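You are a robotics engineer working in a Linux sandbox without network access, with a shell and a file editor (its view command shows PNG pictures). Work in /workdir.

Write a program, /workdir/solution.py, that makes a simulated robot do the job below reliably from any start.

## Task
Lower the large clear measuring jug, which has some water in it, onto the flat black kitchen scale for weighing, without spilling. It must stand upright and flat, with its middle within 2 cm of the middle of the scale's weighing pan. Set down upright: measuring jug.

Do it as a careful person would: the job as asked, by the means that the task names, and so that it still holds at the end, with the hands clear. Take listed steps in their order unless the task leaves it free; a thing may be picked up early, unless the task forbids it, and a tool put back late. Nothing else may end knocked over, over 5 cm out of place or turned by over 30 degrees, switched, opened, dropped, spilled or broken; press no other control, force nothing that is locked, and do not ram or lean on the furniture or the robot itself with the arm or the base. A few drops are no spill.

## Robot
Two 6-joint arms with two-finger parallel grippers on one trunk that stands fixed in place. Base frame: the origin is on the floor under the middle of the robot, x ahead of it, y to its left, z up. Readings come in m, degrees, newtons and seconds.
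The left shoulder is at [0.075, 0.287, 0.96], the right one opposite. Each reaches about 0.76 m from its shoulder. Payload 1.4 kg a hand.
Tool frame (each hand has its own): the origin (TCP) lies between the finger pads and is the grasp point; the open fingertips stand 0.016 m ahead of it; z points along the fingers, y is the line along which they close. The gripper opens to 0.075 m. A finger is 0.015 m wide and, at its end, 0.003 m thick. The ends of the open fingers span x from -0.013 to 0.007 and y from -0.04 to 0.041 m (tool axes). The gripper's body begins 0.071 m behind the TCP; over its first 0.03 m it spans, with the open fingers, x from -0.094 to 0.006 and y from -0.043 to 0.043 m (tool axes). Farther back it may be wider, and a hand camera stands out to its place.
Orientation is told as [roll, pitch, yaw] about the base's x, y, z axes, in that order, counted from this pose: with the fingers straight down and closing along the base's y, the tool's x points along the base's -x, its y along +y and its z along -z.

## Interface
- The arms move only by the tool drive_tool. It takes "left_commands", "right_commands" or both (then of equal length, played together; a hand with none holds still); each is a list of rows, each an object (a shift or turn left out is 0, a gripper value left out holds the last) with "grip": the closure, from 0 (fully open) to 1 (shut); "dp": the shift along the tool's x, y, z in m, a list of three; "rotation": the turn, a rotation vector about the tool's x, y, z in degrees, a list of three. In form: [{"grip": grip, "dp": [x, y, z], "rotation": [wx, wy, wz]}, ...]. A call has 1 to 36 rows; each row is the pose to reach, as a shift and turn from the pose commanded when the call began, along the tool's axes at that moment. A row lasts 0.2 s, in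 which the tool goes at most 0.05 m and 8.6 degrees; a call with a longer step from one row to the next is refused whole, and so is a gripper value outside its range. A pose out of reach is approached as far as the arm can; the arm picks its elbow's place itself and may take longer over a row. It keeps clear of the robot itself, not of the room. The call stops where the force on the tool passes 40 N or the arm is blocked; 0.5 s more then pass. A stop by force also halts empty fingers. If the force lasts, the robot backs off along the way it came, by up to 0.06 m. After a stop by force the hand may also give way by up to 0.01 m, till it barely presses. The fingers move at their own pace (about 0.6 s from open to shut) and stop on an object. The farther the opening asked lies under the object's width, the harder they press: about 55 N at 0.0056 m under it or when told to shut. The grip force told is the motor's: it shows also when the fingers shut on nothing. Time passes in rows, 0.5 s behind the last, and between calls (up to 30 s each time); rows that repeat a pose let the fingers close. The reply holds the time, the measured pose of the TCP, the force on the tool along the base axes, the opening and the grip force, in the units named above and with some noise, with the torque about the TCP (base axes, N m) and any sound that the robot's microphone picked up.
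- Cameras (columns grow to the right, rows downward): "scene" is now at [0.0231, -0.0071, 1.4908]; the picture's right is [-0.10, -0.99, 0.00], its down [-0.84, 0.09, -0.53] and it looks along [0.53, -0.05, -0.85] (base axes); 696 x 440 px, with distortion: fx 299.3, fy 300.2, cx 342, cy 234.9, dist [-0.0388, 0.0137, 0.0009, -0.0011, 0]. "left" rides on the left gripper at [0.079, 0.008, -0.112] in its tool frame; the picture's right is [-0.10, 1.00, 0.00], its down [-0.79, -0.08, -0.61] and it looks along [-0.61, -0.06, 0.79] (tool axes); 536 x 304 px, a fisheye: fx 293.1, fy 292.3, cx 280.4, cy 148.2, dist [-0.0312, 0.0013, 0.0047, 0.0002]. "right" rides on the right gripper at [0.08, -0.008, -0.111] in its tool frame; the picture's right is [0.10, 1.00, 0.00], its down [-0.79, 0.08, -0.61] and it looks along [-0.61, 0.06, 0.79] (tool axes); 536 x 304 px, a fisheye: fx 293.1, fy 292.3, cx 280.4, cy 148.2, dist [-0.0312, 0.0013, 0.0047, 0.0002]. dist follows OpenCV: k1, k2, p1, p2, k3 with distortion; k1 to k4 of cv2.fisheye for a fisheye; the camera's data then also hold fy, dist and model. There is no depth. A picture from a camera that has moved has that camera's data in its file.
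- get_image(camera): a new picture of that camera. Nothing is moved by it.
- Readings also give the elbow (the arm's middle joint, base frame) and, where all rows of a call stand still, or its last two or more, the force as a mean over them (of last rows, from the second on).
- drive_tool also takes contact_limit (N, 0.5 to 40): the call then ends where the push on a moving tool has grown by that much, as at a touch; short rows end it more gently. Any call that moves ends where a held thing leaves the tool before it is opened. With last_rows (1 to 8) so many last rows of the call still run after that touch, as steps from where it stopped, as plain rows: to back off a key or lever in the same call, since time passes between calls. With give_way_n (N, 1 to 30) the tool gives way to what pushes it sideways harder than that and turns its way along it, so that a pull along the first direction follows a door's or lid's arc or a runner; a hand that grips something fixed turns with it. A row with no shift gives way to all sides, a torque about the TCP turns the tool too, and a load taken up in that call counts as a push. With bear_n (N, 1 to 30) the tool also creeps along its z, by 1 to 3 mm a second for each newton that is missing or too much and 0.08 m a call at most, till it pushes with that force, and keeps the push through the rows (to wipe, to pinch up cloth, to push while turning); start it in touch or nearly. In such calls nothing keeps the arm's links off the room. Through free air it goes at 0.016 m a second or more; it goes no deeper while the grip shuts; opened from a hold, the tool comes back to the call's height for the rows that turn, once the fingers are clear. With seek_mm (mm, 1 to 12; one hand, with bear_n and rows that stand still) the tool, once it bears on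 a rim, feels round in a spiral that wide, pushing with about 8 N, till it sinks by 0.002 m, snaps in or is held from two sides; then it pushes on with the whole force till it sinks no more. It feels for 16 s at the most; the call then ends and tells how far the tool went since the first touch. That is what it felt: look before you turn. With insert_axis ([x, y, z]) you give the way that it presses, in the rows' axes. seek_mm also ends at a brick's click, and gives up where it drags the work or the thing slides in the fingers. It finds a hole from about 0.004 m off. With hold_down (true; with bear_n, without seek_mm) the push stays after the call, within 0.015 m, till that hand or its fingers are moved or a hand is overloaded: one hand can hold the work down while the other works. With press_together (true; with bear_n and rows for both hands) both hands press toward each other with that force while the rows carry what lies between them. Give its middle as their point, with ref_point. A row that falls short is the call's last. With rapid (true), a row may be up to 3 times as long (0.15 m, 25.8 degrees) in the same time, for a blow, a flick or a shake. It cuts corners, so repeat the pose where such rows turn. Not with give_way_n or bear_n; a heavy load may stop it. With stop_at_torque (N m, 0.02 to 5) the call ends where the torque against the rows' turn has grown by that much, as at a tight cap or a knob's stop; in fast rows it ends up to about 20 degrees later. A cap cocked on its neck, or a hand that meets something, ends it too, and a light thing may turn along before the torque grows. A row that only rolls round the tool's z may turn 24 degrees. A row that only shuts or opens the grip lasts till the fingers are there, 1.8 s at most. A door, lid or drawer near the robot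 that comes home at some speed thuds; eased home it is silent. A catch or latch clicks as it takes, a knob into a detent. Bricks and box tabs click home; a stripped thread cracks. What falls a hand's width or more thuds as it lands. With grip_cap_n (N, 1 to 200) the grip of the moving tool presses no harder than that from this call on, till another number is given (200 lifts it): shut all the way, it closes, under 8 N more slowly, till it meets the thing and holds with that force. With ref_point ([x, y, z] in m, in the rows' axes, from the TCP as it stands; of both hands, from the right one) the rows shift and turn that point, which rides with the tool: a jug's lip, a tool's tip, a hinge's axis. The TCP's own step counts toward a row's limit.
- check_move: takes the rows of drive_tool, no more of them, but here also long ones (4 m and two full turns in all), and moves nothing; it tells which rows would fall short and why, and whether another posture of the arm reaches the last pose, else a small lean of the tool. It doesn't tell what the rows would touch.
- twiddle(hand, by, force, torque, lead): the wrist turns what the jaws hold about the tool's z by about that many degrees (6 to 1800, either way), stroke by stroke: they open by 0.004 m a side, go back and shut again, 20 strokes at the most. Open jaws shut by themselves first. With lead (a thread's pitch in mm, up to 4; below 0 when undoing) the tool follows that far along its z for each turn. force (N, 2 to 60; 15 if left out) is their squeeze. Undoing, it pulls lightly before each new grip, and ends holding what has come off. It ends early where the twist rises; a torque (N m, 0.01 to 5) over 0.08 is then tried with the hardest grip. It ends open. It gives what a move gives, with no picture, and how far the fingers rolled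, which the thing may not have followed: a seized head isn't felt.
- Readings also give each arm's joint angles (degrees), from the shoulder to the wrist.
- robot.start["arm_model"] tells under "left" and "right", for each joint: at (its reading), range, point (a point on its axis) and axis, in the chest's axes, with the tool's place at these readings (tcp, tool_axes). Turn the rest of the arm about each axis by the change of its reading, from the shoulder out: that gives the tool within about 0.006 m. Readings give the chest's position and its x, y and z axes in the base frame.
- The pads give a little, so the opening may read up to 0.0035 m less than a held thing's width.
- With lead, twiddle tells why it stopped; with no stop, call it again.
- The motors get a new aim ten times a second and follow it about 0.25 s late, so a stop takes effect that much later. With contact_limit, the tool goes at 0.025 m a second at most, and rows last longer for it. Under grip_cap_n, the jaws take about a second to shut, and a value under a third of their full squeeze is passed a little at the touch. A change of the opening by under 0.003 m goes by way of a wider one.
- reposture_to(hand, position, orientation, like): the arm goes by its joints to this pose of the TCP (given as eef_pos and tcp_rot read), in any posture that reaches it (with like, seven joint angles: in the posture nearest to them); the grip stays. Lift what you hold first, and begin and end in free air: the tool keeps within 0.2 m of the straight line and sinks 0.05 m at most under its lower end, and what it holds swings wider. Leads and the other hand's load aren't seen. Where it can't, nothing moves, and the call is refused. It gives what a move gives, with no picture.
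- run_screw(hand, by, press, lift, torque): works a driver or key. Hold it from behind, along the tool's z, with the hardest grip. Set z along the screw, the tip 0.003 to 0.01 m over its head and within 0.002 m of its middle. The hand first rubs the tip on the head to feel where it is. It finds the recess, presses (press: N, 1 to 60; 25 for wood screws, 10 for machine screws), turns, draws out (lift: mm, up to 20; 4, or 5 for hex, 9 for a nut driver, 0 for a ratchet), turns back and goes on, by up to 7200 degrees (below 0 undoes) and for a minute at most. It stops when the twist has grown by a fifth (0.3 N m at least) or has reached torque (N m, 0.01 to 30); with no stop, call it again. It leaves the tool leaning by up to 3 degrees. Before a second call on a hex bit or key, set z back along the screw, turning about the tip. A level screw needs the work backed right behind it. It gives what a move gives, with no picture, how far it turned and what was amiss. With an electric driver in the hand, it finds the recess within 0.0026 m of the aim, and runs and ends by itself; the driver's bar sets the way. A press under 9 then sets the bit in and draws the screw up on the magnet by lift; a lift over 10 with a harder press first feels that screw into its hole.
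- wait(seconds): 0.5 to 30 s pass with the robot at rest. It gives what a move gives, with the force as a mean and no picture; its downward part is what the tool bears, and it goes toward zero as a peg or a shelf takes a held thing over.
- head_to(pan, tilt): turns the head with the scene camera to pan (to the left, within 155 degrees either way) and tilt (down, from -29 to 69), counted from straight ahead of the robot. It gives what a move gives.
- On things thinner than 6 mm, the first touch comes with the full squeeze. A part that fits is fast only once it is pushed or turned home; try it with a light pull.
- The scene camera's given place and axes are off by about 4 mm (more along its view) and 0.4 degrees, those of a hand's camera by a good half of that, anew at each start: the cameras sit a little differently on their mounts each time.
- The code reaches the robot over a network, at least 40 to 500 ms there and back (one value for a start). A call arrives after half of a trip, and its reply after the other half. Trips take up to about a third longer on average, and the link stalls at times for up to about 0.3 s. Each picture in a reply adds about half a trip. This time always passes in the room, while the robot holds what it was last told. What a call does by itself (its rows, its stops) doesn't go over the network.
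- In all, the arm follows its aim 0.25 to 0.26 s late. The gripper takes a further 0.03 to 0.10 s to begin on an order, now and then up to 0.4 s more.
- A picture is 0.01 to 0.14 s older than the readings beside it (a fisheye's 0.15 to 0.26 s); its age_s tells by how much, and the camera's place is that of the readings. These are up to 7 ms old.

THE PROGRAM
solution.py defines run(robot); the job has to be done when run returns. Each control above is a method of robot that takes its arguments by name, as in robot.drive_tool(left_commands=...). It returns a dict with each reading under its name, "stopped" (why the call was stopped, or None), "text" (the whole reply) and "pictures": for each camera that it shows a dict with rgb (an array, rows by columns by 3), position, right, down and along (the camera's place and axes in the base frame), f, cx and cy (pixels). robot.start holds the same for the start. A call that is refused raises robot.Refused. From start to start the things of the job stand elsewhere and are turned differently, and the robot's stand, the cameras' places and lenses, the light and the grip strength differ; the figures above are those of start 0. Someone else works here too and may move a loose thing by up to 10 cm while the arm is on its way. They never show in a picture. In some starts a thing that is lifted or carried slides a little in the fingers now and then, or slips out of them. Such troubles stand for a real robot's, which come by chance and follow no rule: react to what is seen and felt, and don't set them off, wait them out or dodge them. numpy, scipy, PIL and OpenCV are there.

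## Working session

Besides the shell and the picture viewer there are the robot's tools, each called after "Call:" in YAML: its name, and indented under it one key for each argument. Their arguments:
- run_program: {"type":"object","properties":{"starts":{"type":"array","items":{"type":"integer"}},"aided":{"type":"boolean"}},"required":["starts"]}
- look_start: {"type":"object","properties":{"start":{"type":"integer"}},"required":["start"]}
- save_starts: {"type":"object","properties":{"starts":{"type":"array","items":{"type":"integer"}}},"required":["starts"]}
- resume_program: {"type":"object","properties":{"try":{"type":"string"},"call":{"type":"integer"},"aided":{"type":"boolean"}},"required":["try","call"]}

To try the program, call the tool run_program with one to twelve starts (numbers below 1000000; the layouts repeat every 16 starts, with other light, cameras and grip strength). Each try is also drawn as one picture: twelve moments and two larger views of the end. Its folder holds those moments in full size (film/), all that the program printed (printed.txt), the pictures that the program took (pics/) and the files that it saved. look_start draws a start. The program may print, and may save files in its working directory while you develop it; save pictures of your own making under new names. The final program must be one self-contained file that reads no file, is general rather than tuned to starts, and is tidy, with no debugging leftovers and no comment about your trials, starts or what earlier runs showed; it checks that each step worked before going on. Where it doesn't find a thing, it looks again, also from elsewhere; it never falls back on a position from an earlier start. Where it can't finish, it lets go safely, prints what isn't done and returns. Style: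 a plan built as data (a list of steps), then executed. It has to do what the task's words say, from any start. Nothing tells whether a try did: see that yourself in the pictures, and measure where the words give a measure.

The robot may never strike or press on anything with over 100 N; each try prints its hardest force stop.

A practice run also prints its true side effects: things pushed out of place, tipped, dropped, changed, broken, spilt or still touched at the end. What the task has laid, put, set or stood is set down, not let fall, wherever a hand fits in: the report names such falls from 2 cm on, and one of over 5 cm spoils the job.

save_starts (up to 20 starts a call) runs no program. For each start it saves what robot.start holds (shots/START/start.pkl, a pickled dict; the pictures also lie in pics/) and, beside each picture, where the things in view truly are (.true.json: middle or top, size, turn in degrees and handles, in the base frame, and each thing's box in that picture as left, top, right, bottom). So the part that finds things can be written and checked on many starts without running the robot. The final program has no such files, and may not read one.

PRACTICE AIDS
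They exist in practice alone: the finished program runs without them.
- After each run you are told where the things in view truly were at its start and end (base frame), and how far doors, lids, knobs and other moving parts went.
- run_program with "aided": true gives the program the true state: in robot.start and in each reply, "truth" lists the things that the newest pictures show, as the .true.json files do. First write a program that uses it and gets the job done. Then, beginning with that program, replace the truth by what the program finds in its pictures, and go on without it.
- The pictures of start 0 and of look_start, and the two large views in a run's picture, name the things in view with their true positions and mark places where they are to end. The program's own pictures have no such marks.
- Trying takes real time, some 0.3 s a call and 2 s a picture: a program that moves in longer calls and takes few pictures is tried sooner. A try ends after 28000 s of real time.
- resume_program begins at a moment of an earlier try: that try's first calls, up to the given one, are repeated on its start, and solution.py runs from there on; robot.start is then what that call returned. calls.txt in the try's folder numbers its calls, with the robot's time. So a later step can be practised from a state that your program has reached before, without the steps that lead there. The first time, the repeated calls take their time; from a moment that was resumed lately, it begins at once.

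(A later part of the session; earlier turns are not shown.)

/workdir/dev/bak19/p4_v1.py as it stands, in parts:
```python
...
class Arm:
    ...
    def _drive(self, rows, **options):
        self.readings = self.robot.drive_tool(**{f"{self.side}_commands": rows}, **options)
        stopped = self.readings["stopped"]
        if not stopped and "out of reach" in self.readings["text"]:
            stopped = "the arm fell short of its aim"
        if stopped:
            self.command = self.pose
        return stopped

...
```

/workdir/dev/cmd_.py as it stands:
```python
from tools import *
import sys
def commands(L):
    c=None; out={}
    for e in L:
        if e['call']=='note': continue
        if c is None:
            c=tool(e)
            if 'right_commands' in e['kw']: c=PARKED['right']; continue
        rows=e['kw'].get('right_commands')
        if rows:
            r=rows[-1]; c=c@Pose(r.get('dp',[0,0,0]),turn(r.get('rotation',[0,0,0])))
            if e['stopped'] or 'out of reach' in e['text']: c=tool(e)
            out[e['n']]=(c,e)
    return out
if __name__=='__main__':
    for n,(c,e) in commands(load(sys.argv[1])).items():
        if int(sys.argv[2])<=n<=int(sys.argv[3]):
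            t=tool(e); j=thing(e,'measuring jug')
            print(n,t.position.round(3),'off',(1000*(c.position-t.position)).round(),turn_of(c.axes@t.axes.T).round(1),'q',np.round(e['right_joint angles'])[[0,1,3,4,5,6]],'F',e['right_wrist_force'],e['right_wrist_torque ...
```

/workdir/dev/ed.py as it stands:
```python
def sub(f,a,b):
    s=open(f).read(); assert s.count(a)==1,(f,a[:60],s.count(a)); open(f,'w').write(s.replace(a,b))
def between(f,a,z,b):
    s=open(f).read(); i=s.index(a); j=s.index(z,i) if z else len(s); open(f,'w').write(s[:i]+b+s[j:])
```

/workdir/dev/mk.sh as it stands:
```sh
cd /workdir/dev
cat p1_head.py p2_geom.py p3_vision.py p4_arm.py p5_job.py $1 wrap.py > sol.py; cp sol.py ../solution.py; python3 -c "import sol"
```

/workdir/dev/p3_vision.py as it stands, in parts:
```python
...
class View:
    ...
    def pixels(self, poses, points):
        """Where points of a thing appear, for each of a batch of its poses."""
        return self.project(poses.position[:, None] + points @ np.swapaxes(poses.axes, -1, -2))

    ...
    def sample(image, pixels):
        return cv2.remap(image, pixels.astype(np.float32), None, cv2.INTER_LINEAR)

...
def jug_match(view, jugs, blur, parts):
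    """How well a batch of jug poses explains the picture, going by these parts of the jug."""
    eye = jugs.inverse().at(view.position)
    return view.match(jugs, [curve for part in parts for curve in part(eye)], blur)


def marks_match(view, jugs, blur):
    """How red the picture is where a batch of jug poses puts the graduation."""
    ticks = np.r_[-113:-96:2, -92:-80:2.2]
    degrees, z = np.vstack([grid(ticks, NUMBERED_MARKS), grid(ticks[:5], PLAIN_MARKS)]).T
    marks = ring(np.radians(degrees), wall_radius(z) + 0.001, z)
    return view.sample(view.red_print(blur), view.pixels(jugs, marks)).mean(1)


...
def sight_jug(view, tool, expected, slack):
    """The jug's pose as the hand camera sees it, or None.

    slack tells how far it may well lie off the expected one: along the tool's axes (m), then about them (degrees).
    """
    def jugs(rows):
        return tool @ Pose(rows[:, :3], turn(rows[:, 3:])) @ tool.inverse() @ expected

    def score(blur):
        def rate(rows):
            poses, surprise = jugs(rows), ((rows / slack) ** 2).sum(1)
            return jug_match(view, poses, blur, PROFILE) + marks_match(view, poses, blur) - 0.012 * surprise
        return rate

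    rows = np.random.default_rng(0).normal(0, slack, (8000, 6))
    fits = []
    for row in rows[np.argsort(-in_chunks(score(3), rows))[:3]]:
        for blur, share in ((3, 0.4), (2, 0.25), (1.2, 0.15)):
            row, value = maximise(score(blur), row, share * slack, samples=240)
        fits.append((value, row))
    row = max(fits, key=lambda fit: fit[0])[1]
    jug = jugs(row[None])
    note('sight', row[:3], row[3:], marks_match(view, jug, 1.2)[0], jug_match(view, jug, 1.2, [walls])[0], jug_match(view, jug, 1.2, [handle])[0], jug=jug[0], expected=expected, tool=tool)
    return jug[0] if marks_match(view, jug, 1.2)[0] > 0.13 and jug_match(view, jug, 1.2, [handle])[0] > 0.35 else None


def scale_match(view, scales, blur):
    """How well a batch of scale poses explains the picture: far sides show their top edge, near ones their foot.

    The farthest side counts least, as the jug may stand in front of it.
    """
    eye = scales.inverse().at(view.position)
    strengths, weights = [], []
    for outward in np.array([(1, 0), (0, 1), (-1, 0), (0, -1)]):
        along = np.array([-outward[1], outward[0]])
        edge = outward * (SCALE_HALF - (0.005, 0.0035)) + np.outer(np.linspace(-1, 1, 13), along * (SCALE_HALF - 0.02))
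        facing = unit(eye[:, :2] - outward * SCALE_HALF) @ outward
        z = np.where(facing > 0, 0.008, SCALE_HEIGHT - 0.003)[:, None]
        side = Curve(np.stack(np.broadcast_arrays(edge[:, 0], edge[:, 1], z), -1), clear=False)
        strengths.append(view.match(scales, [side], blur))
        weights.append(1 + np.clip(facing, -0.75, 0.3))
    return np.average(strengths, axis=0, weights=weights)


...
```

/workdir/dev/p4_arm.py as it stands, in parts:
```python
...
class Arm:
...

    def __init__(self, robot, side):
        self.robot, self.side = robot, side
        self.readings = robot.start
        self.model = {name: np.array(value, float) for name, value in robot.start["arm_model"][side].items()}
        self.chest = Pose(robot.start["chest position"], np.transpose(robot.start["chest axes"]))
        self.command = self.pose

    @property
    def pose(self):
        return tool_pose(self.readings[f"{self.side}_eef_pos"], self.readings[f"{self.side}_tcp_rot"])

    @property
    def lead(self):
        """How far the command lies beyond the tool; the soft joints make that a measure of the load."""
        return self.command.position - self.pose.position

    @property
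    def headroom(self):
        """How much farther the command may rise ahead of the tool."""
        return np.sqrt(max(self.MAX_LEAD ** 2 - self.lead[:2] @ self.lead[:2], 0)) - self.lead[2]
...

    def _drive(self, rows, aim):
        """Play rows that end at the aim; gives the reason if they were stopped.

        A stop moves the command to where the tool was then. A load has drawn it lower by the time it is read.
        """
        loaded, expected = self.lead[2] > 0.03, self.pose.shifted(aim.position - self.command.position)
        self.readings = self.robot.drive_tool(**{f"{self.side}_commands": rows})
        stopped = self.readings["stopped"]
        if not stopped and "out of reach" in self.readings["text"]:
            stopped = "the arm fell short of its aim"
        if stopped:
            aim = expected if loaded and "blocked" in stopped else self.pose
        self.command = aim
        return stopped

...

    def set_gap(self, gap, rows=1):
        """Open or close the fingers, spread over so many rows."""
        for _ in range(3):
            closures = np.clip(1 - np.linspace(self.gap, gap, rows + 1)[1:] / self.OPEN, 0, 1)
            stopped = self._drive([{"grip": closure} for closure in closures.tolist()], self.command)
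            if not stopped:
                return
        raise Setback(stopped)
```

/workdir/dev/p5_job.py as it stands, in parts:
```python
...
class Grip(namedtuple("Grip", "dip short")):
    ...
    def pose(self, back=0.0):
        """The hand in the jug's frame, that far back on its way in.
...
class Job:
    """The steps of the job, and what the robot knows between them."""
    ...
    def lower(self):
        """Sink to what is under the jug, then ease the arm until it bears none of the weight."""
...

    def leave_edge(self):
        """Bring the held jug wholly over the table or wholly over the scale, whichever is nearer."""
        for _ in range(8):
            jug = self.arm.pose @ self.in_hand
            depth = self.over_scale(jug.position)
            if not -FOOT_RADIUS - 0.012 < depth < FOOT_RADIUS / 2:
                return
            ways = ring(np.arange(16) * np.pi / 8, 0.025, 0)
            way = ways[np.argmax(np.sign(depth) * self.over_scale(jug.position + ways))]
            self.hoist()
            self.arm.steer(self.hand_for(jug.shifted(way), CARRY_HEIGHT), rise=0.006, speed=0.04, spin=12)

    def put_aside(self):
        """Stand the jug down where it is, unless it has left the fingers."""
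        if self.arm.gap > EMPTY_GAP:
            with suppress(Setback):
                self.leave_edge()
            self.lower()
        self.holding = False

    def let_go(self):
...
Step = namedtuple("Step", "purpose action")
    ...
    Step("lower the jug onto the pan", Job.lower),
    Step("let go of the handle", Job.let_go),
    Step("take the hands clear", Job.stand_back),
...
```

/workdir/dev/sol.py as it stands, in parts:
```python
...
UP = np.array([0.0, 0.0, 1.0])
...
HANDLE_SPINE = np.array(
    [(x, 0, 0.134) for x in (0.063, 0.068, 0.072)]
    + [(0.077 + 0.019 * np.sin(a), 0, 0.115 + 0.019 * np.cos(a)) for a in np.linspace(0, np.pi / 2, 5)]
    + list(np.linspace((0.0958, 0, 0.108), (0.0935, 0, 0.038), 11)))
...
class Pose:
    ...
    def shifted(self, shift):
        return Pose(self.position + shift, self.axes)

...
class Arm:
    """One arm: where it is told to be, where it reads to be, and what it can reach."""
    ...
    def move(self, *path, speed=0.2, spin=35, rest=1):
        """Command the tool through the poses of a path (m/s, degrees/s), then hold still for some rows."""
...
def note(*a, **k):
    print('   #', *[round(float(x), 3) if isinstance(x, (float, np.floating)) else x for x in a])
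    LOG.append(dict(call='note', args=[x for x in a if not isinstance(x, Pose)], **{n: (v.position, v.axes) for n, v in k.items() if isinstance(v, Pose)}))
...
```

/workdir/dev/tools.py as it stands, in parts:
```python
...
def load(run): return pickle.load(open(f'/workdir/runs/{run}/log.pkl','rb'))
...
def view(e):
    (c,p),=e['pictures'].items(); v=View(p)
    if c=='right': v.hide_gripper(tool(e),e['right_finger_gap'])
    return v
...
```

Call:
run_program:
  starts: [1,4,9,10,13,16,17,18,19,20,24,26]
  aided: true

```text
start 1: the program ran to its end; ended at 76 s after 58 calls; force stops 0; side effects: none; picture: runs/022_start1/film.png
truly, at the start (base frame, m): measuring jug middle [0.474, -0.085, 0.852], turned -90.0 degrees; kitchen scale pan top [0.598, 0.13, 0.798], turned -90.0 degrees; kitchen scale tare button middle [0.494, 0.075, 0.799], slid to -0.0 (shut 0.0, open 0.002); kitchen scale middle [0.58, 0.13, 0.789], turned -90.0 degrees; filming light switch middle [0.6, 0.331, 1.257], slid to -0.0 (shut 0.0, open 0.01)
truly, at the end (base frame, m): measuring jug middle [0.595, 0.119, 0.87], turned -79.0 degrees; kitchen scale pan top [0.598, 0.13, 0.798], turned -90.0 degrees
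truly, parts that move: kitchen scale tare button slides from 0 (shut) to 2 (open) mm: -0 at the start, -0 to -0 on the way, -0 at the end; filming light switch slides from 0 (shut) to 10 (open) mm: -0 at the start, -0 to -0 on the way, -0 at the end; ribbon bow turns from -9 (shut) to 60 (open) degrees: -4.5 at the start, -4.5 to -4.5 on the way, -4.5 at the end; card front turns from 0 (shut) to 172 (open) degrees: -0 at the start, -0 to -0 on the way, -0 at the end; ribbon bow turns from -9 (shut) to 60 (open) degrees: -4.5 at the start, -4.5 to -4.5 on the way, -4.5 at the end; ribbon bow turns from -4 (shut) to 60 (open) degrees: 0 at the start, 0 to 0 on the way, 0 at the end; tweezer grip turns from 0 (shut) to 4 (open) degrees: -0 at the start, -0 to -0 on the way, -0 at the end; punch lever turns from 0 (shut) to 16 (open) degrees: -0 at the start, -0 to -0 on the way, -0 at the end
Done: the jug stands on the middle of the scale's pan.

start 4: the program ran to its end; ended at 114 s after 66 calls; force stops 0; side effects: none; picture: runs/022_start4/film.png
truly, at the start (base frame, m): measuring jug middle [0.653, -0.098, 0.852], turned -90.0 degrees; kitchen scale pan top [0.698, 0.13, 0.798], turned -90.0 degrees; kitchen scale tare button middle [0.594, 0.075, 0.799], slid to -0.0 (shut 0.0, open 0.002); kitchen scale middle [0.68, 0.13, 0.789], turned -90.0 degrees
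truly, at the end (base frame, m): measuring jug middle [0.694, 0.118, 0.87], turned -71.0 degrees; kitchen scale pan top [0.698, 0.13, 0.798], turned -90.0 degrees
truly, parts that move: kitchen scale tare button slides from 0 (shut) to 2 (open) mm: -0 at the start, -0 to -0 on the way, -0 at the end; ribbon bow turns from -9 (shut) to 60 (open) degrees: -4.5 at the start, -4.5 to -4.5 on the way, -4.5 at the end; card front turns from 0 (shut) to 172 (open) degrees: -0 at the start, -0 to -0 on the way, -0 at the end; ribbon bow turns from -4 (shut) to 60 (open) degrees: 0 at the start, 0 to 0 on the way, 0 at the end; tweezer grip turns from 0 (shut) to 4 (open) degrees: -0 at the start, -0 to -0 on the way, -0 at the end; punch lever turns from 0 (shut) to 16 (open) degrees: -0 at the start, -0 to -0 on the way, -0 at the end
Done: the jug stands on the middle of the scale's pan.

start 9: the program ran to its end; ended at 89 s after 60 calls; force stops 0; side effects: none; picture: runs/022_start9/film.png
truly, at the start (base frame, m): measuring jug middle [0.623, -0.13, 0.852], turned -90.0 degrees; kitchen scale pan top [0.648, 0.18, 0.798], turned -90.0 degrees; kitchen scale tare button middle [0.544, 0.125, 0.799], slid to -0.0 (shut 0.0, open 0.002)
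truly, at the end (base frame, m): measuring jug middle [0.652, 0.173, 0.87], turned -72.0 degrees; kitchen scale pan top [0.648, 0.18, 0.798], turned -90.0 degrees
truly, parts that move: kitchen scale tare button slides from 0 (shut) to 2 (open) mm: -0 at the start, -0 to -0 on the way, -0 at the end; card front turns from 0 (shut) to 172 (open) degrees: -0 at the start, -0 to -0 on the way, -0 at the end; ribbon bow turns from -4 (shut) to 60 (open) degrees: 0 at the start, 0 to 0 on the way, 0 at the end; ribbon bow turns from -9 (shut) to 60 (open) degrees: -4.5 at the start, -4.5 to -4.5 on the way, -4.5 at the end; tweezer grip turns from 0 (shut) to 4 (open) degrees: -0 at the start, -0 to -0 on the way, -0 at the end; punch lever turns from 0 (shut) to 16 (open) degrees: -0 at the start, -0 to -0 on the way, -0 at the end
Could not lower the jug onto the pan: stopped in row 3 (right hand): the arm was blocked; the commanded pose is now the measured one
Done: the jug stands on the middle of the scale's pan.

start 10: the program ran to its end; ended at 80 s after 60 calls; force stops 0; side effects: none; picture: runs/022_start10/film.png
truly, at the start (base frame, m): measuring jug middle [0.431, -0.264, 0.852], turned -90.0 degrees; kitchen scale pan top [0.598, 0.13, 0.798], turned -90.0 degrees; kitchen scale tare button middle [0.494, 0.075, 0.799], slid to -0.0 (shut 0.0, open 0.002); kitchen scale middle [0.58, 0.13, 0.789], turned -90.0 degrees
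truly, at the end (base frame, m): measuring jug middle [0.597, 0.124, 0.87], turned -75.0 degrees; kitchen scale pan top [0.598, 0.13, 0.798], turned -90.0 degrees
truly, parts that move: kitchen scale tare button slides from 0 (shut) to 2 (open) mm: -0 at the start, -0 to -0 on the way, -0 at the end; card front turns from 0 (shut) to 172 (open) degrees: -0 at the start, -0 to -0 on the way, -0 at the end; tweezer grip turns from 0 (shut) to 4 (open) degrees: -0 at the start, -0 to -0 on the way, -0 at the end; ribbon bow turns from -4 (shut) to 60 (open) degrees: 0 at the start, 0 to 0 on the way, 0 at the end; ribbon bow turns from -9 (shut) to 60 (open) degrees: -4.5 at the start, -4.5 to -4.5 on the way, -4.5 at the end; punch lever turns from 0 (shut) to 16 (open) degrees: -0 at the start, -0 to -0 on the way, -0 at the end
Done: the jug stands on the middle of the scale's pan.

start 13: the program ran to its end; ended at 91 s after 63 calls; force stops 0; side effects: none; picture: runs/022_start13/film.png
truly, at the start (base frame, m): measuring jug middle [0.586, -0.301, 0.852], turned -90.0 degrees; kitchen scale pan top [0.598, 0.08, 0.798], turned -90.0 degrees; kitchen scale tare button middle [0.494, 0.025, 0.799], slid to -0.0 (shut 0.0, open 0.002); kitchen scale middle [0.58, 0.08, 0.789], turned -90.0 degrees
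truly, at the end (base frame, m): measuring jug middle [0.606, 0.07, 0.87], turned -53.0 degrees; kitchen scale pan top [0.598, 0.08, 0.798], turned -90.0 degrees
truly, parts that move: kitchen scale tare button slides from 0 (shut) to 2 (open) mm: -0 at the start, -0 to -0 on the way, -0 at the end; tweezer grip turns from 0 (shut) to 4 (open) degrees: -0 at the start, -0 to -0 on the way, -0 at the end; card front turns from 0 (shut) to 172 (open) degrees: -0 at the start, -0 to -0 on the way, -0 at the end; ribbon bow turns from -4 (shut) to 60 (open) degrees: 0 at the start, 0 to 0 on the way, 0 at the end; ribbon bow turns from -9 (shut) to 60 (open) degrees: -4.5 at the start, -4.5 to -4.5 on the way, -4.5 at the end; punch lever turns from 0 (shut) to 16 (open) degrees: -0 at the start, -0 to -0 on the way, -0 at the end
Done: the jug stands on the middle of the scale's pan.

start 16: the program ran to its end; ended at 75 s after 61 calls; force stops 0; side effects: none; picture: runs/022_start16/film.png
truly, at the start (base frame, m): measuring jug middle [0.472, -0.143, 0.852], turned -90.0 degrees; kitchen scale pan top [0.598, 0.13, 0.798], turned -90.0 degrees; kitchen scale tare button middle [0.494, 0.075, 0.799], slid to -0.0 (shut 0.0, open 0.002); kitchen scale middle [0.58, 0.13, 0.789], turned -90.0 degrees; filming light switch middle [0.6, 0.331, 1.257], slid to -0.0 (shut 0.0, open 0.01)
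truly, at the end (base frame, m): measuring jug middle [0.598, 0.122, 0.87], turned -79.0 degrees; kitchen scale pan top [0.598, 0.13, 0.798], turned -90.0 degrees
truly, parts that move: kitchen scale tare button slides from 0 (shut) to 2 (open) mm: -0 at the start, -0 to -0 on the way, -0 at the end; filming light switch slides from 0 (shut) to 10 (open) mm: -0 at the start, -0 to -0 on the way, -0 at the end; card front turns from 0 (shut) to 172 (open) degrees: -0 at the start, -0 to -0 on the way, -0 at the end; ribbon bow turns from -9 (shut) to 60 (open) degrees: -4.5 at the start, -4.5 to -4.5 on the way, -4.5 at the end; ribbon bow turns from -9 (shut) to 60 (open) degrees: -4.5 at the start, -4.5 to -4.5 on the way, -4.5 at the end; ribbon bow turns from -4 (shut) to 60 (open) degrees: 0 at the start, 0 to 0 on the way, 0 at the end; tweezer grip turns from 0 (shut) to 4 (open) degrees: -0 at the start, -0 to -0 on the way, -0 at the end; punch lever turns from 0 (shut) to 16 (open) degrees: -0 at the start, -0 to -0 on the way, -0 at the end
Done: the jug stands on the middle of the scale's pan.

start 17: the program ran to its end; ended at 88 s after 57 calls; force stops 0; side effects: none; picture: runs/022_start17/film.png
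truly, at the start (base frame, m): measuring jug middle [0.474, -0.085, 0.852], turned -90.0 degrees; kitchen scale pan top [0.598, 0.13, 0.798], turned -90.0 degrees; kitchen scale tare button middle [0.494, 0.075, 0.799], slid to -0.0 (shut 0.0, open 0.002); kitchen scale middle [0.58, 0.13, 0.789], turned -90.0 degrees
truly, at the end (base frame, m): measuring jug middle [0.598, 0.121, 0.87], turned -80.0 degrees; kitchen scale pan top [0.598, 0.13, 0.798], turned -90.0 degrees
truly, parts that move: kitchen scale tare button slides from 0 (shut) to 2 (open) mm: -0 at the start, -0 to -0 on the way, -0 at the end; ribbon bow turns from -9 (shut) to 60 (open) degrees: -4.5 at the start, -4.5 to -4.5 on the way, -4.5 at the end; card front turns from 0 (shut) to 172 (open) degrees: -0 at the start, -0 to -0 on the way, -0 at the end; ribbon bow turns from -4 (shut) to 60 (open) degrees: 0 at the start, 0 to 0 on the way, 0 at the end; tweezer grip turns from 0 (shut) to 4 (open) degrees: -0 at the start, -0 to -0 on the way, -0 at the end; punch lever turns from 0 (shut) to 16 (open) degrees: -0 at the start, -0 to -0 on the way, -0 at the end
Done: the jug stands on the middle of the scale's pan.

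start 18: the program ran to its end; ended at 79 s after 61 calls; force stops 0; side effects: none; picture: runs/022_start18/film.png
truly, at the start (base frame, m): measuring jug middle [0.573, -0.074, 0.852], turned -90.0 degrees; kitchen scale pan top [0.648, 0.13, 0.798], turned -90.0 degrees; kitchen scale tare button middle [0.544, 0.075, 0.799], slid to -0.0 (shut 0.0, open 0.002); kitchen scale middle [0.63, 0.13, 0.789], turned -90.0 degrees
truly, at the end (base frame, m): measuring jug middle [0.652, 0.124, 0.87], turned -81.0 degrees; kitchen scale pan top [0.648, 0.13, 0.798], turned -90.0 degrees
truly, parts that move: kitchen scale tare button slides from 0 (shut) to 2 (open) mm: -0 at the start, -0 to -0 on the way, -0 at the end; ribbon bow turns from -9 (shut) to 60 (open) degrees: -4.5 at the start, -4.5 to -4.5 on the way, -4.5 at the end; card front turns from 0 (shut) to 172 (open) degrees: -0 at the start, -0 to -0 on the way, -0 at the end; ribbon bow turns from -4 (shut) to 60 (open) degrees: 0 at the start, 0 to 0 on the way, 0 at the end; tweezer grip turns from 0 (shut) to 4 (open) degrees: -0 at the start, -0 to -0 on the way, -0 at the end; punch lever turns from 0 (shut) to 16 (open) degrees: -0 at the start, -0 to -0 on the way, -0 at the end
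Done: the jug stands on the middle of the scale's pan.

start 19: the program ran to its end; ended at 84 s after 59 calls; force stops 0; side effects: none; picture: runs/022_start19/film.png
truly, at the start (base frame, m): measuring jug middle [0.439, -0.133, 0.852], turned -90.0 degrees; kitchen scale pan top [0.598, 0.13, 0.798], turned -90.0 degrees; kitchen scale tare button middle [0.494, 0.075, 0.799], slid to -0.0 (shut 0.0, open 0.002); kitchen scale middle [0.58, 0.13, 0.789], turned -90.0 degrees
truly, at the end (base frame, m): measuring jug middle [0.601, 0.126, 0.87], turned -81.0 degrees; kitchen scale pan top [0.598, 0.13, 0.798], turned -90.0 degrees
truly, parts that move: kitchen scale tare button slides from 0 (shut) to 2 (open) mm: -0 at the start, -0 to -0 on the way, -0 at the end; card front turns from 0 (shut) to 172 (open) degrees: -0 at the start, -0 to -0 on the way, -0 at the end; ribbon bow turns from -9 (shut) to 60 (open) degrees: -4.5 at the start, -4.5 to -4.5 on the way, -4.5 at the end; ribbon bow turns from -4 (shut) to 60 (open) degrees: 0 at the start, 0 to 0 on the way, 0 at the end; tweezer grip turns from 0 (shut) to 4 (open) degrees: -0 at the start, -0 to -0 on the way, -0 at the end; punch lever turns from 0 (shut) to 16 (open) degrees: -0 at the start, -0 to -0 on the way, -0 at the end
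Done: the jug stands on the middle of the scale's pan.

start 20: the program ran to its end; ended at 103 s after 59 calls; force stops 0; side effects: none; picture: runs/022_start20/film.png
truly, at the start (base frame, m): measuring jug middle [0.653, -0.098, 0.852], turned -90.0 degrees; kitchen scale pan top [0.698, 0.13, 0.798], turned -90.0 degrees; kitchen scale tare button middle [0.594, 0.075, 0.799], slid to -0.0 (shut 0.0, open 0.002); kitchen scale middle [0.68, 0.13, 0.789], turned -90.0 degrees
truly, at the end (base frame, m): measuring jug middle [0.703, 0.124, 0.87], turned -80.0 degrees; kitchen scale pan top [0.698, 0.13, 0.798], turned -90.0 degrees
truly, parts that move: kitchen scale tare button slides from 0 (shut) to 2 (open) mm: -0 at the start, -0 to -0 on the way, -0 at the end; ribbon bow turns from -9 (shut) to 60 (open) degrees: -4.5 at the start, -4.5 to -4.5 on the way, -4.5 at the end; card front turns from 0 (shut) to 172 (open) degrees: -0 at the start, -0 to -0 on the way, -0 at the end; ribbon bow turns from -4 (shut) to 60 (open) degrees: 0 at the start, 0 to 0 on the way, 0 at the end; tweezer grip turns from 0 (shut) to 4 (open) degrees: -0 at the start, -0 to -0 on the way, -0 at the end; ribbon bow turns from -9 (shut) to 60 (open) degrees: -4.5 at the start, -4.5 to -4.5 on the way, -4.5 at the end; punch lever turns from 0 (shut) to 16 (open) degrees: -0 at the start, -0 to -0 on the way, -0 at the end
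Done: the jug stands on the middle of the scale's pan.

start 24: the program ran to its end; ended at 79 s after 63 calls; force stops 0; side effects: none; picture: runs/022_start24/film.png
truly, at the start (base frame, m): measuring jug middle [0.528, -0.2, 0.852], turned -90.0 degrees; kitchen scale pan top [0.648, 0.13, 0.798], turned -90.0 degrees; kitchen scale tare button middle [0.544, 0.075, 0.799], slid to -0.0 (shut 0.0, open 0.002); kitchen scale middle [0.63, 0.13, 0.789], turned -90.0 degrees
truly, at the end (base frame, m): measuring jug middle [0.652, 0.122, 0.87], turned -80.0 degrees; kitchen scale pan top [0.648, 0.13, 0.798], turned -90.0 degrees
truly, parts that move: kitchen scale tare button slides from 0 (shut) to 2 (open) mm: -0 at the start, -0 to -0 on the way, -0 at the end; card front turns from 0 (shut) to 172 (open) degrees: -0 at the start, -0 to -0 on the way, -0 at the end; ribbon bow turns from -4 (shut) to 60 (open) degrees: 0 at the start, 0 to 0 on the way, 0 at the end; ribbon bow turns from -9 (shut) to 60 (open) degrees: -4.5 at the start, -4.5 to -4.5 on the way, -4.5 at the end; tweezer grip turns from 0 (shut) to 4 (open) degrees: -0 at the start, -0 to -0 on the way, -0 at the end; punch lever turns from 0 (shut) to 16 (open) degrees: -0 at the start, -0 to -0 on the way, -0 at the end
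Done: the jug stands on the middle of the scale's pan.

start 26: the program ran to its end; ended at 104 s after 65 calls; force stops 0; side effects: none; picture: runs/022_start26/film.png
truly, at the start (base frame, m): measuring jug middle [0.431, -0.264, 0.852], turned -90.0 degrees; kitchen scale pan top [0.598, 0.13, 0.798], turned -90.0 degrees; kitchen scale tare button middle [0.494, 0.075, 0.799], slid to -0.0 (shut 0.0, open 0.002); kitchen scale middle [0.58, 0.13, 0.789], turned -90.0 degrees
truly, at the end (base frame, m): measuring jug middle [0.604, 0.125, 0.87], turned -78.0 degrees; kitchen scale pan top [0.598, 0.13, 0.798], turned -90.0 degrees
truly, parts that move: kitchen scale tare button slides from 0 (shut) to 2 (open) mm: -0 at the start, -0 to -0 on the way, -0 at the end; card front turns from 0 (shut) to 172 (open) degrees: -0 at the start, -0 to -0 on the way, -0 at the end; tweezer grip turns from 0 (shut) to 4 (open) degrees: -0 at the start, -0 to -0 on the way, -0 at the end; ribbon bow turns from -4 (shut) to 60 (open) degrees: 0 at the start, 0 to 0 on the way, 0 at the end; ribbon bow turns from -9 (shut) to 60 (open) degrees: -4.5 at the start, -4.5 to -4.5 on the way, -4.5 at the end; punch lever turns from 0 (shut) to 16 (open) degrees: -0 at the start, -0 to -0 on the way, -0 at the end
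Done: the jug stands on the middle of the scale's pan.
```

```bash
cd /workdir/dev; python3 sm.py 022; python3 tr.py 022_start13 30 110 | cut -c1-140 | grep -v follow; python3 tr.py 022_start9 44 110 | cut -c1-140 | grep -v follow
```

```text
022_start1 dip [19] miss -4 -4 worst 11 | pan moved 0 0 zmax 39 tilt 3 | seen 8 11 lead 55 | q scale 1.81 jug 1.18 0.98 fol 0.95 marks 0.25 hdl 0.89 gm ['-1 -0 -0']
022_start10 dip [31] miss -3 1 worst 8 | pan moved 0 0 zmax 38 tilt 3 | seen 10 5 lead 52 | q scale 1.83 jug 1.19 1.08 fol 0.98 marks 0.25 hdl 0.46 gm ['1 -2 -1']
022_start13 dip [16] miss 4 -5 worst 13 | pan moved 0 0 zmax 42 tilt 13 | seen 3 12 lead 56 | q scale 1.85 jug 1.05 1.19 fol 0.57 marks 0.23 hdl 1.07 gm ['-0 0 0']
022_start16 dip [19] miss -1 -1 worst 8 | pan moved 0 0 zmax 38 tilt 3 | seen 8 8 lead 57 | q scale 1.79 jug 1.17 1.10 fol 0.93 marks 0.23 hdl 0.88 gm ['-1 -1 1']
022_start17 dip [19] miss -1 -2 worst 9 | pan moved 0 0 zmax 40 tilt 3 | seen 6 8 lead 54 | q scale 1.67 jug 1.07 1.01 fol 0.88 marks 0.28 hdl 0.97 gm ['-2 -1 1']
022_start18 dip [16] miss 3 1 worst 8 | pan moved 0 0 zmax 38 tilt 2 | seen 8 6 lead 59 | q scale 1.90 jug 1.17 1.44 fol 1.08 marks 0.24 hdl 0.96 gm ['-0 -1 -1']
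022_start19 dip [28] miss 2 3 worst 9 | pan moved 0 0 zmax 38 tilt 4 | seen 10 3 lead 52 | q scale 1.87 jug 1.17 1.16 fol 0.92 marks 0.26 hdl 0.59 gm ['-0 1 1']
022_start20 dip [16] miss 4 1 worst 8 | pan moved 0 0 zmax 39 tilt 2 | seen 10 10 lead 58 | q scale 1.74 jug 1.17 1.16 fol 0.94 marks 0.23 hdl 0.91 gm ['-1 -0 0']
022_start24 dip [19] miss 3 -1 worst 9 | pan moved 0 0 zmax 39 tilt 3 | seen 7 8 lead 58 | q scale 1.77 jug 1.19 1.37 fol 1.15 marks 0.24 hdl 1.07 gm ['1 0 0']
022_start26 dip [31] miss 5 2 worst 9 | pan moved 0 0 zmax 39 tilt 4 | seen 9 6 lead 51 | q scale 1.93 jug 1.15 1.13 fol 0.91 marks 0.20 hdl 0.37 gm ['2 2 0']
022_start4 dip [10] miss -6 -6 worst 13 | pan moved 0 0 zmax 42 tilt 3 | seen 9 12 lead 60 | q scale 1.89 jug 1.11 1.31 fol 1.03 marks 0.20 hdl 0.89 gm ['0 -1 0']
022_start9 dip [13] miss 2 -1 worst 8 | pan moved 0 0 zmax 37 tilt 3 | seen 7 6 lead 58 | q scale 1.77 jug 1.20 1.29 fol 0.83 marks 0.24 hdl 0.93 gm ['1 0 -1']
30 599 -381 867 d18 |off 15 1 41 , 1 -7 0 |g 9.7 |jug 590 -301 867 -90 1 
31 596 -381 871 d19 |off 14 2 46 , 1 -8 0 |g 9.7 |jug 586 -301 871 -90 1 
32 596 -380 886 d18 |off 14 2 39 , 1 -7 0 |g 9.7 |jug 586 -301 886 -90 1 
  # held 592 -293 814 tilt 0.6 err 5 -5 0
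  # == carry the jug over the pan
34 600 -330 890 d18 |off 13 2 38 , 1 -7 0 |g 9.7 |jug 585 -250 885 -87 10 
  # held 588 -245 808 tilt 0.6 err 2 -7 -5
36 597 -285 882 d21 |off 20 6 53 , 3 -9 0 |g 9.7 |jug 580 -207 876 -86 13 
  # held 578 -201 795 tilt 2.7 err 2 -5 -9
38 599 -238 890 d19 |off 19 7 49 , 4 -9 0 |g 9.7 |jug 580 -159 885 -84 11 
  # held 583 -152 807 tilt 0.9 err 4 -5 -6
40 604 -190 901 d17 |off 19 8 43 , 5 -8 0 |g 9.7 |jug 586 -110 894 -86 8 
  # held 589 -101 820 tilt 1.5 err 2 -4 -2
42 610 -144 897 d19 |off 19 12 45 , 6 -8 0 |g 9.7 |jug 590 -64 889 -85 10 
  # held 590 -54 812 tilt 0.9 err 2 -2 -4
44 615 -94 899 d19 |off 17 11 47 , 6 -7 0 |g 9.7 |jug 594 -14 890 -83 10 
  # held 595 -2 817 tilt 0.6 err 2 -1 -1
46 619 -46 898 d18 |off 16 13 49 , 7 -7 -1 |g 9.7 |jug 595 33 889 -82 10 
  # held 596 46 815 tilt 0.6 err 2 1 -2
48 622 -10 892 d19 |off 15 14 49 , 8 -7 0 |g 9.7 |jug 597 69 883 -82 10 
  # held 596 82 807 tilt 0.4 err 1 0 -3
  # == lower the jug onto the pan
50 622 -11 888 d19 |off 15 13 45 , 8 -7 0 |g 9.7 |jug 597 70 878 -82 10 
51 624 -9 885 d18 |off 13 11 40 , 7 -7 0 |g 9.7 |jug 599 71 877 -82 9 
52 624 -10 883 d17 |off 11 10 34 , 6 -5 0 |g 9.7 |jug 599 72 877 -82 8 
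53 623 -9 883 d17 |off 7 5 18 , 4 -3 0 |g 9.7 |jug 599 72 876 -82 8 
54 623 -10 882 d17 |off 1 2 1 , 1 0 0 |g 9.7 |jug 599 71 876 -82 8 
55 623 -10 882 d17 |off 0 0 -3 , 0 0 0 |g 9.7 |jug 599 71 876 -82 8 
  # == let go of the handle
56 623 -10 881 d17 |off 0 0 -2 , 0 0 0 |g 15.7 |jug 606 70 870 -53 0 
57 623 -10 881 d17 |off 0 0 -3 , 0 0 0 |g 30.7 |jug 606 70 870 -53 0 
58 590 -17 881 d18 |off -1 1 7 , 1 -1 0 |g 30.7 |jug 606 70 870 -53 0 
59 560 -23 901 d25 |off -1 1 8 , 1 0 0 |g 30.7 |jug 606 70 870 -53 0 
  # == take the hands clear
60 527 -82 973 d29 |off -1 -5 2 , 0 0 0 |g 30.7 |jug 606 70 870 -53 0 
61 338 -449 1029 d55 |off 1 -1 1 , 0 0 0 |g 30.7 |jug 606 70 870 -53 0 
  # == check that the jug stands on the middle of the pan
  # find_jug [  0.601   0.08  -53.494] 1.05 1.26
  # misses 3 12
  # held 639 67 814 tilt 0.5 err 0 -1 -1
45 652 33 922 d10 |off 10 11 55 , 8 -7 0 |g 9.6 |jug 646 104 887 -80 3 
  # held 645 116 816 tilt 0.5 err 0 -1 1
47 657 81 914 d11 |off 8 13 56 , 8 -7 0 |g 9.6 |jug 650 151 878 -79 3 
  # held 647 161 806 tilt 0.4 err -1 -2 0
49 656 102 917 d11 |off 8 12 55 , 9 -7 0 |g 9.6 |jug 649 172 880 -78 3 
  # held 647 181 809 tilt 0.3 err 0 -4 1
  # == lower the jug onto the pan
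51 657 102 908 d11 |off 0 0 0 , 0 0 0 |g 9.6 |jug 649 172 874 -78 3 stopped in row 3 (right hand): the arm was blocked; the comm
  # == clear the head camera's view
52 656 103 907 d12 |off 1 0 -4 , 0 0 0 |g 9.6 |jug 649 172 874 -78 3 
53 658 102 910 d11 |off -1 1 -7 , -1 1 0 |g 15.5 |jug 652 173 870 -72 0 
54 658 103 911 d11 |off 0 0 -7 , -1 1 0 |g 30.7 |jug 652 173 870 -72 0 
55 625 96 909 d13 |off -2 1 8 , 1 0 0 |g 30.7 |jug 652 173 870 -72 0 
56 596 92 933 d20 |off -2 0 4 , 0 0 0 |g 30.7 |jug 652 173 870 -72 0 
57 558 15 972 d25 |off -1 -4 3 , 0 1 0 |g 30.7 |jug 652 173 870 -72 0 
58 340 -448 1030 d56 |off 2 -1 5 , 0 0 0 |g 30.7 |jug 652 173 870 -72 0 
  # == find the scale and the jug
  # find_jug [  0.649   0.183 -74.037] 1.2 1.29
  # misses 7 6
```

```bash
cd /workdir/dev; cat > x_ease.py <<'E'

def run(robot):
    for cap in (30, 20, 14, 10, 7, 5, 3, 2, 1):
        robot.drive_tool(right_commands=[{"grip": 1}] * 2, grip_cap_n=cap)
    robot.drive_tool(right_commands=[{"grip": 1 - 0.016 / 0.075}] * 2)
    robot.drive_tool(right_commands=[{"grip": 1 - 0.031 / 0.075}], grip_cap_n=200)
E
sh mk.sh x_ease.py
```

```text
(no output)
```

Call:
resume_program:
  try: "022_start13"
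  call: 55
  aided: true

```text
start 13: the program ran to its end; ended at 91 s after 11 calls; force stops 0; side effects: none; picture: runs/023_start13/film.png
truly, at the start (base frame, m): measuring jug middle [0.586, -0.301, 0.852], turned -90.0 degrees; kitchen scale pan top [0.598, 0.08, 0.798], turned -90.0 degrees; kitchen scale tare button middle [0.494, 0.025, 0.799], slid to -0.0 (shut 0.0, open 0.002); kitchen scale middle [0.58, 0.08, 0.789], turned -90.0 degrees
truly, at the end (base frame, m): measuring jug middle [0.6, 0.068, 0.87], turned -63.0 degrees; kitchen scale pan top [0.598, 0.08, 0.798], turned -90.0 degrees; kitchen scale middle [0.58, 0.08, 0.789], turned -90.0 degrees; kitchen scale tare button middle [0.494, 0.025, 0.799], slid to -0.0 (shut 0.0, open 0.002); wax pick middle [0.737, -0.237, 0.79], turned 99.0 degrees; card strip middle [0.915, 0.11, 0.78], turned -84.0 degrees; ribbon bow middle [0.834, -0.252, 0.789], turned to -4.5 degrees (shut -9.0, open 60.0); card strip middle [0.915, 0.155, 0.78], turned -89.0 degrees; ribbon bow middle [0.838, -0.283, 0.792], turned to 0.0 degrees (shut -4.0, open 60.0); card offcut middle [0.675, 0.344, 0.784], turned -95.0 degrees; card strip middle [0.915, 0.2, 0.78], turned -94.0 degrees; christmas card middle [0.828, -0.312, 0.786], turned -103.0 degrees; card front middle [0.829, -0.313, 0.788], turned to -0.0 degrees (shut 0.0, open 172.0); card offcut middle [0.675, 0.368, 0.784], turned -91.0 degrees; star punch middle [0.996, 0.008, 0.803], turned -90.0 degrees; punch lever middle [1.01, 0.02, 0.83], turned to -0.0 degrees (shut 0.0, open 16.0)
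truly, parts that move: kitchen scale tare button slides from 0 (shut) to 2 (open) mm: -0 at the start, -0 to -0 on the way, -0 at the end; tweezer grip turns from 0 (shut) to 4 (open) degrees: -0 at the start, -0 to -0 on the way, -0 at the end; card front turns from 0 (shut) to 172 (open) degrees: -0 at the start, -0 to -0 on the way, -0 at the end; ribbon bow turns from -4 (shut) to 60 (open) degrees: 0 at the start, 0 to 0 on the way, 0 at the end; ribbon bow turns from -9 (shut) to 60 (open) degrees: -4.5 at the start, -4.5 to -4.5 on the way, -4.5 at the end; punch lever turns from 0 (shut) to 16 (open) degrees: -0 at the start, -0 to -0 on the way, -0 at the end
```

```bash
cd /workdir/dev; sh mk.sh; cat ../runs/023_start13/trace.txt | cut -c1-170
```

```text
  1 r 79.2 [0.6229, -0.0097, 0.8815] [-8.4, -72.8, 19.8] F [-4.7, -2.6, 1.6] g 0.0098 29.0 ([0.599, 0.071, 0.876], -82.0, 8) 
  2 r 80.3 [0.6229, -0.0097, 0.8815] [-8.4, -72.8, 19.8] F [-3.5, -3.1, 1.6] g 0.0099 23.2 ([0.599, 0.072, 0.876], -82.0, 8) 
  3 r 81.5 [0.6229, -0.0097, 0.8815] [-8.5, -72.8, 19.8] F [-3.0, -3.4, 1.2] g 0.0099 11.8 ([0.599, 0.072, 0.876], -82.0, 8) 
  4 r 82.6 [0.623, -0.0097, 0.8814] [-8.5, -72.8, 19.8] F [-3.4, -1.9, 1.5] g 0.0099 11.9 ([0.599, 0.072, 0.876], -82.0, 8) 
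  5 r 83.8 [0.6229, -0.0098, 0.8813] [-8.8, -72.7, 20.2] F [-4.0, -2.6, 1.2] g 0.0099 5.8 ([0.598, 0.071, 0.876], -81.0, 7) 
  6 r 85.0 [0.6229, -0.0098, 0.8812] [-8.8, -72.7, 20.2] F [-4.0, -2.2, 1.5] g 0.0099 5.2 ([0.598, 0.071, 0.876], -81.0, 7) 
  7 r 86.1 [0.6229, -0.0098, 0.8811] [-8.9, -72.7, 20.2] F [-2.4, -1.3, 0.7] g 0.0099 6.5 ([0.598, 0.071, 0.876], -81.0, 7) 
  8 r 87.3 [0.6229, -0.0098, 0.881] [-8.9, -72.7, 20.2] F [-3.1, -1.9, 0.3] g 0.0099 5.7 ([0.598, 0.071, 0.876], -81.0, 7) 
  9 r 88.9 [0.6222, -0.0094, 0.8806] [-9.6, -72.5, 21.0] F [-6.5, -4.5, 1.7] g 0.0099 5.6 ([0.597, 0.071, 0.875], -80.0, 6) 
  10 r 90.1 [0.6228, -0.0103, 0.8807] [-9.6, -72.5, 21.0] F [-0.7, -0.7, 1.4] g 0.016 0.0 ([0.6, 0.068, 0.87], -63.0, 0) 
  11 r 91.2 [0.6227, -0.0101, 0.8807] [-9.6, -72.5, 21.0] F [-2.9, -1.8, 1.0] g 0.0309 0.1 ([0.6, 0.068, 0.87], -63.0, 0) 
```

```bash
cd /workdir/dev; cat > x_ease.py <<'E'

def run(robot):
    a = Arm(robot, 'right'); a.command = a.pose.shifted(-0.003 * UP)
    robot.drive_tool(right_commands=[{"grip": 1}] * 2, grip_cap_n=5)
    for i in range(7):
        a.move(a.command.shifted(-0.004 * UP), speed=0.01, rest=0)
    robot.drive_tool(right_commands=[{"grip": 1 - 0.016 / 0.075}] * 2)
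    robot.drive_tool(right_commands=[{"grip": 1 - 0.031 / 0.075}], grip_cap_n=200)
E
sh mk.sh x_ease.py
```

```text
(no output)
```

Call:
resume_program:
  try: "022_start13"
  call: 55
  aided: true

```text
start 13: the program ran to its end; ended at 91 s after 10 calls; force stops 0; side effects: none; picture: runs/024_start13/film.png
truly, at the start (base frame, m): measuring jug middle [0.586, -0.301, 0.852], turned -90.0 degrees; kitchen scale pan top [0.598, 0.08, 0.798], turned -90.0 degrees; kitchen scale tare button middle [0.494, 0.025, 0.799], slid to -0.0 (shut 0.0, open 0.002); kitchen scale middle [0.58, 0.08, 0.789], turned -90.0 degrees
truly, at the end (base frame, m): measuring jug middle [0.596, 0.07, 0.87], turned -74.0 degrees; kitchen scale pan top [0.598, 0.08, 0.798], turned -90.0 degrees; kitchen scale middle [0.58, 0.08, 0.789], turned -90.0 degrees; kitchen scale tare button middle [0.494, 0.025, 0.799], slid to -0.0 (shut 0.0, open 0.002); wax pick middle [0.737, -0.237, 0.79], turned 99.0 degrees; card strip middle [0.915, 0.11, 0.78], turned -84.0 degrees; ribbon bow middle [0.834, -0.252, 0.789], turned to -4.5 degrees (shut -9.0, open 60.0); card strip middle [0.915, 0.155, 0.78], turned -89.0 degrees; ribbon bow middle [0.838, -0.283, 0.792], turned to 0.0 degrees (shut -4.0, open 60.0); card offcut middle [0.675, 0.344, 0.784], turned -95.0 degrees; card strip middle [0.915, 0.2, 0.78], turned -94.0 degrees; christmas card middle [0.828, -0.312, 0.786], turned -103.0 degrees; card front middle [0.829, -0.313, 0.788], turned to -0.0 degrees (shut 0.0, open 172.0); card offcut middle [0.675, 0.368, 0.784], turned -91.0 degrees; star punch middle [0.996, 0.008, 0.803], turned -90.0 degrees; punch lever middle [1.01, 0.02, 0.83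], turned to -0.0 degrees (shut 0.0, open 16.0)
truly, parts that move: kitchen scale tare button slides from 0 (shut) to 2 (open) mm: -0 at the start, -0 to -0 on the way, -0 at the end; ribbon bow turns from -9 (shut) to 60 (open) degrees: -4.5 at the start, -4.5 to -4.5 on the way, -4.5 at the end; ribbon bow turns from -4 (shut) to 60 (open) degrees: 0 at the start, 0 to 0 on the way, 0 at the end; card front turns from 0 (shut) to 172 (open) degrees: -0 at the start, -0 to -0 on the way, -0 at the end; punch lever turns from 0 (shut) to 16 (open) degrees: -0 at the start, -0 to -0 on the way, -0 at the end
```

```bash
cd /workdir/dev; sh mk.sh; cat ../runs/024_start13/trace.txt | cut -c1-170
```

```text
  1 r 79.2 [0.6229, -0.0098, 0.8813] [-8.8, -72.7, 20.1] F [-4.7, -2.7, 1.5] g 0.0099 7.0 ([0.598, 0.071, 0.876], -81.0, 7) 
  2 r 80.5 [0.623, -0.0107, 0.8801] [-9.4, -72.7, 20.5] F [0.4, -0.8, 2.1] g 0.0099 7.1 ([0.597, 0.07, 0.875], -80.0, 6) 
  3 r 81.9 [0.6237, -0.0119, 0.8783] [-9.8, -72.9, 20.7] F [-0.1, 0.4, 1.8] g 0.0099 6.9 ([0.596, 0.068, 0.874], -78.0, 4) 
  4 r 83.2 [0.6248, -0.011, 0.8774] [-9.6, -73.5, 20.3] F [-2.1, -1.4, 1.3] g 0.0099 6.4 ([0.596, 0.068, 0.873], -77.0, 3) 
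  5 r 84.6 [0.6262, -0.0106, 0.8762] [-9.1, -74.2, 19.8] F [-0.8, -0.8, 1.6] g 0.0099 6.1 ([0.596, 0.068, 0.872], -76.0, 2) 
  6 r 86.0 [0.6273, -0.0101, 0.8752] [-8.7, -74.7, 19.4] F [-1.5, -1.8, 3.0] g 0.0099 6.9 ([0.596, 0.069, 0.872], -75.0, 2) 
  7 r 87.3 [0.6282, -0.0097, 0.8742] [-8.4, -75.1, 19.1] F [-3.1, -1.9, 3.1] g 0.0099 6.8 ([0.596, 0.069, 0.871], -75.0, 1) 
  8 r 88.7 [0.629, -0.0089, 0.8737] [-7.9, -75.7, 18.5] F [-3.3, -1.7, 3.5] g 0.0099 6.8 ([0.597, 0.069, 0.871], -74.0, 1) 
  9 r 90.1 [0.6276, -0.0085, 0.8677] [-8.7, -74.9, 19.8] F [-2.0, -1.7, 1.9] g 0.016 0.1 ([0.596, 0.07, 0.87], -74.0, 0) 
  10 r 91.2 [0.6252, -0.0091, 0.8607] [-9.1, -73.8, 20.2] F [-3.0, -0.9, 1.9] g 0.0309 0.1 ([0.596, 0.07, 0.87], -74.0, 0) 
```

```bash
cd /workdir/dev; python3 - <<'E'
from ed import *
f='p4_arm.py'
sub(f,"    def _drive(self, rows, aim):","    def _drive(self, rows, aim, **options):")
sub(f,'''self.robot.drive_tool(**{f"{self.side}_commands": rows})''','''self.robot.drive_tool(**{f"{self.side}_commands": rows}, **options)''')
sub(f,'''    def set_gap(self, gap, rows=1):
        """Open or close the fingers, spread over so many rows."""''','''    def set_gap(self, gap, rows=1, squeeze=200):
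        """Open or close the fingers, spread over so many rows, with so many newtons at most."""''')
sub(f,"closures.tolist()], self.command)","closures.tolist()], self.command,\n                                  grip_cap_n=squeeze)")
sub(f,'''    @property
    def squeeze(self):
        return self.readings[f"{self.side}_grip_force"]

''','')
f='p5_job.py'
sub(f,'''    def leave_edge(self):''','''    def seat(self):
        """Loosen the pinch and sink a little more, so that a jug that hangs askew comes down flat without rocking."""
        self.arm.set_gap(0, rows=2, squeeze=5)
        self.arm.move(self.arm.command.shifted(-0.02 * UP), speed=0.01)
        self.arm.move(self.arm.pose.shifted(-0.004 * UP), speed=0.03)

    def leave_edge(self):''')
sub(f,"            self.lower()\n        self.holding","            self.lower()\n            self.seat()\n        self.holding")
sub(f,'''    Step("let go of the handle"''','''    Step("seat the jug flat", Job.seat),\n    Step("let go of the handle"''')
f='p3_vision.py'
between(f,"    note('sight'","\n\ndef scale_match","""    marks, bar = marks_match(view, jug, 1.2)[0], jug_match(view, jug, 1.2, [handle])[0]
    bar /= max(view.sample(view.visible, view.pixels(jug, HANDLE_SPINE)).mean(), 0.3)
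    note('sight', row[:3], row[3:], marks, jug_match(view, jug, 1.2, [walls])[0], bar, jug=jug[0], expected=expected, tool=tool)
    return jug[0] if marks > 0.13 and bar > 0.35 else None
""")
E
sh mk.sh
cat > t34.py <<'E'
from tools import *
import os
R=[]
for run in sorted(os.listdir('../runs')):
    if run[:3] not in ('019','022') or run=='019_start0': continue
    L=load(run); print(run,[tuple(round(float(x),2) for x in e['args'][3:6]) for e in L if e['call']=='note' and e['args'][0]=='sight'])
E
python3 t34.py
```

```text
019_start11 [(0.2, 1.23, 1.37), (0.34, 0.8, 1.05), (0.25, 0.5, 0.85)]
019_start12 [(0.16, 1.13, 1.48), (0.28, 0.68, 0.9), (0.28, 0.48, 0.99), (0.21, 0.38, 0.93)]
019_start14 [(0.26, 1.09, 1.52), (0.43, 0.63, 1.24), (0.4, 0.61, 1.16), (0.27, 0.52, 1.24)]
019_start15 [(0.28, 0.98, 1.44), (0.39, 0.82, 1.12), (0.36, 0.83, 1.11), (0.29, 0.52, 0.99)]
019_start2 [(0.23, 0.94, 1.62), (0.31, 0.58, 1.09), (0.31, 0.67, 1.12), (0.23, 0.54, 1.04)]
019_start3 [(0.29, 1.18, 1.32), (0.29, 0.73, 1.0), (0.3, 0.36, 0.71)]
019_start5 [(0.29, 1.16, 1.45), (0.46, 0.67, 1.07), (0.41, 0.79, 0.96), (0.3, 0.56, 0.84)]
019_start6 [(0.21, 0.95, 1.4), (0.26, 0.7, 1.06), (0.26, 0.72, 0.98), (0.21, 0.45, 0.95)]
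019_start7 [(0.24, 1.26, 1.38), (0.32, 0.75, 1.01), (0.32, 0.66, 0.99), (0.23, 0.4, 0.83)]
019_start8 [(0.26, 1.09, 1.25), (0.38, 0.79, 1.06), (0.33, 0.76, 1.04), (0.25, 0.42, 0.98)]
022_start1 [(0.27, 1.14, 1.44), (0.38, 0.75, 1.01), (0.36, 0.66, 0.99), (0.25, 0.45, 0.89)]
022_start10 [(0.29, 1.32, 1.17), (0.29, 0.71, 0.86), (0.25, 0.49, 0.46)]
022_start13 [(0.27, 1.13, 1.4), (0.42, 0.55, 1.15), (0.23, 0.41, 1.07)]
022_start16 [(0.25, 1.2, 1.51), (0.34, 0.94, 1.24), (0.3, 0.75, 1.12), (0.23, 0.52, 0.88)]
022_start17 [(0.35, 1.01, 1.53), (0.41, 0.74, 1.2), (0.39, 0.72, 1.11), (0.28, 0.51, 0.97)]
022_start18 [(0.29, 1.0, 1.56), (0.35, 0.61, 1.18), (0.3, 0.63, 1.16), (0.24, 0.52, 0.96)]
022_start19 [(0.26, 1.27, 1.43), (0.32, 0.66, 1.08), (0.27, 0.4, 0.59)]
022_start20 [(0.27, 0.99, 1.52), (0.34, 0.69, 1.2), (0.23, 0.44, 0.91)]
022_start24 [(0.26, 1.16, 1.34), (0.36, 0.92, 1.1), (0.24, 0.37, 1.07)]
022_start26 [(0.23, 1.34, 1.38), (0.26, 0.7, 0.93), (0.2, 0.43, 0.37)]
022_start4 [(0.26, 0.86, 1.53), (0.33, 0.66, 1.26), (0.29, 0.6, 1.03), (0.2, 0.28, 0.89)]
022_start9 [(0.32, 1.18, 1.63), (0.37, 0.85, 1.04), (0.39, 0.85, 1.04), (0.24, 0.35, 0.93)]
```

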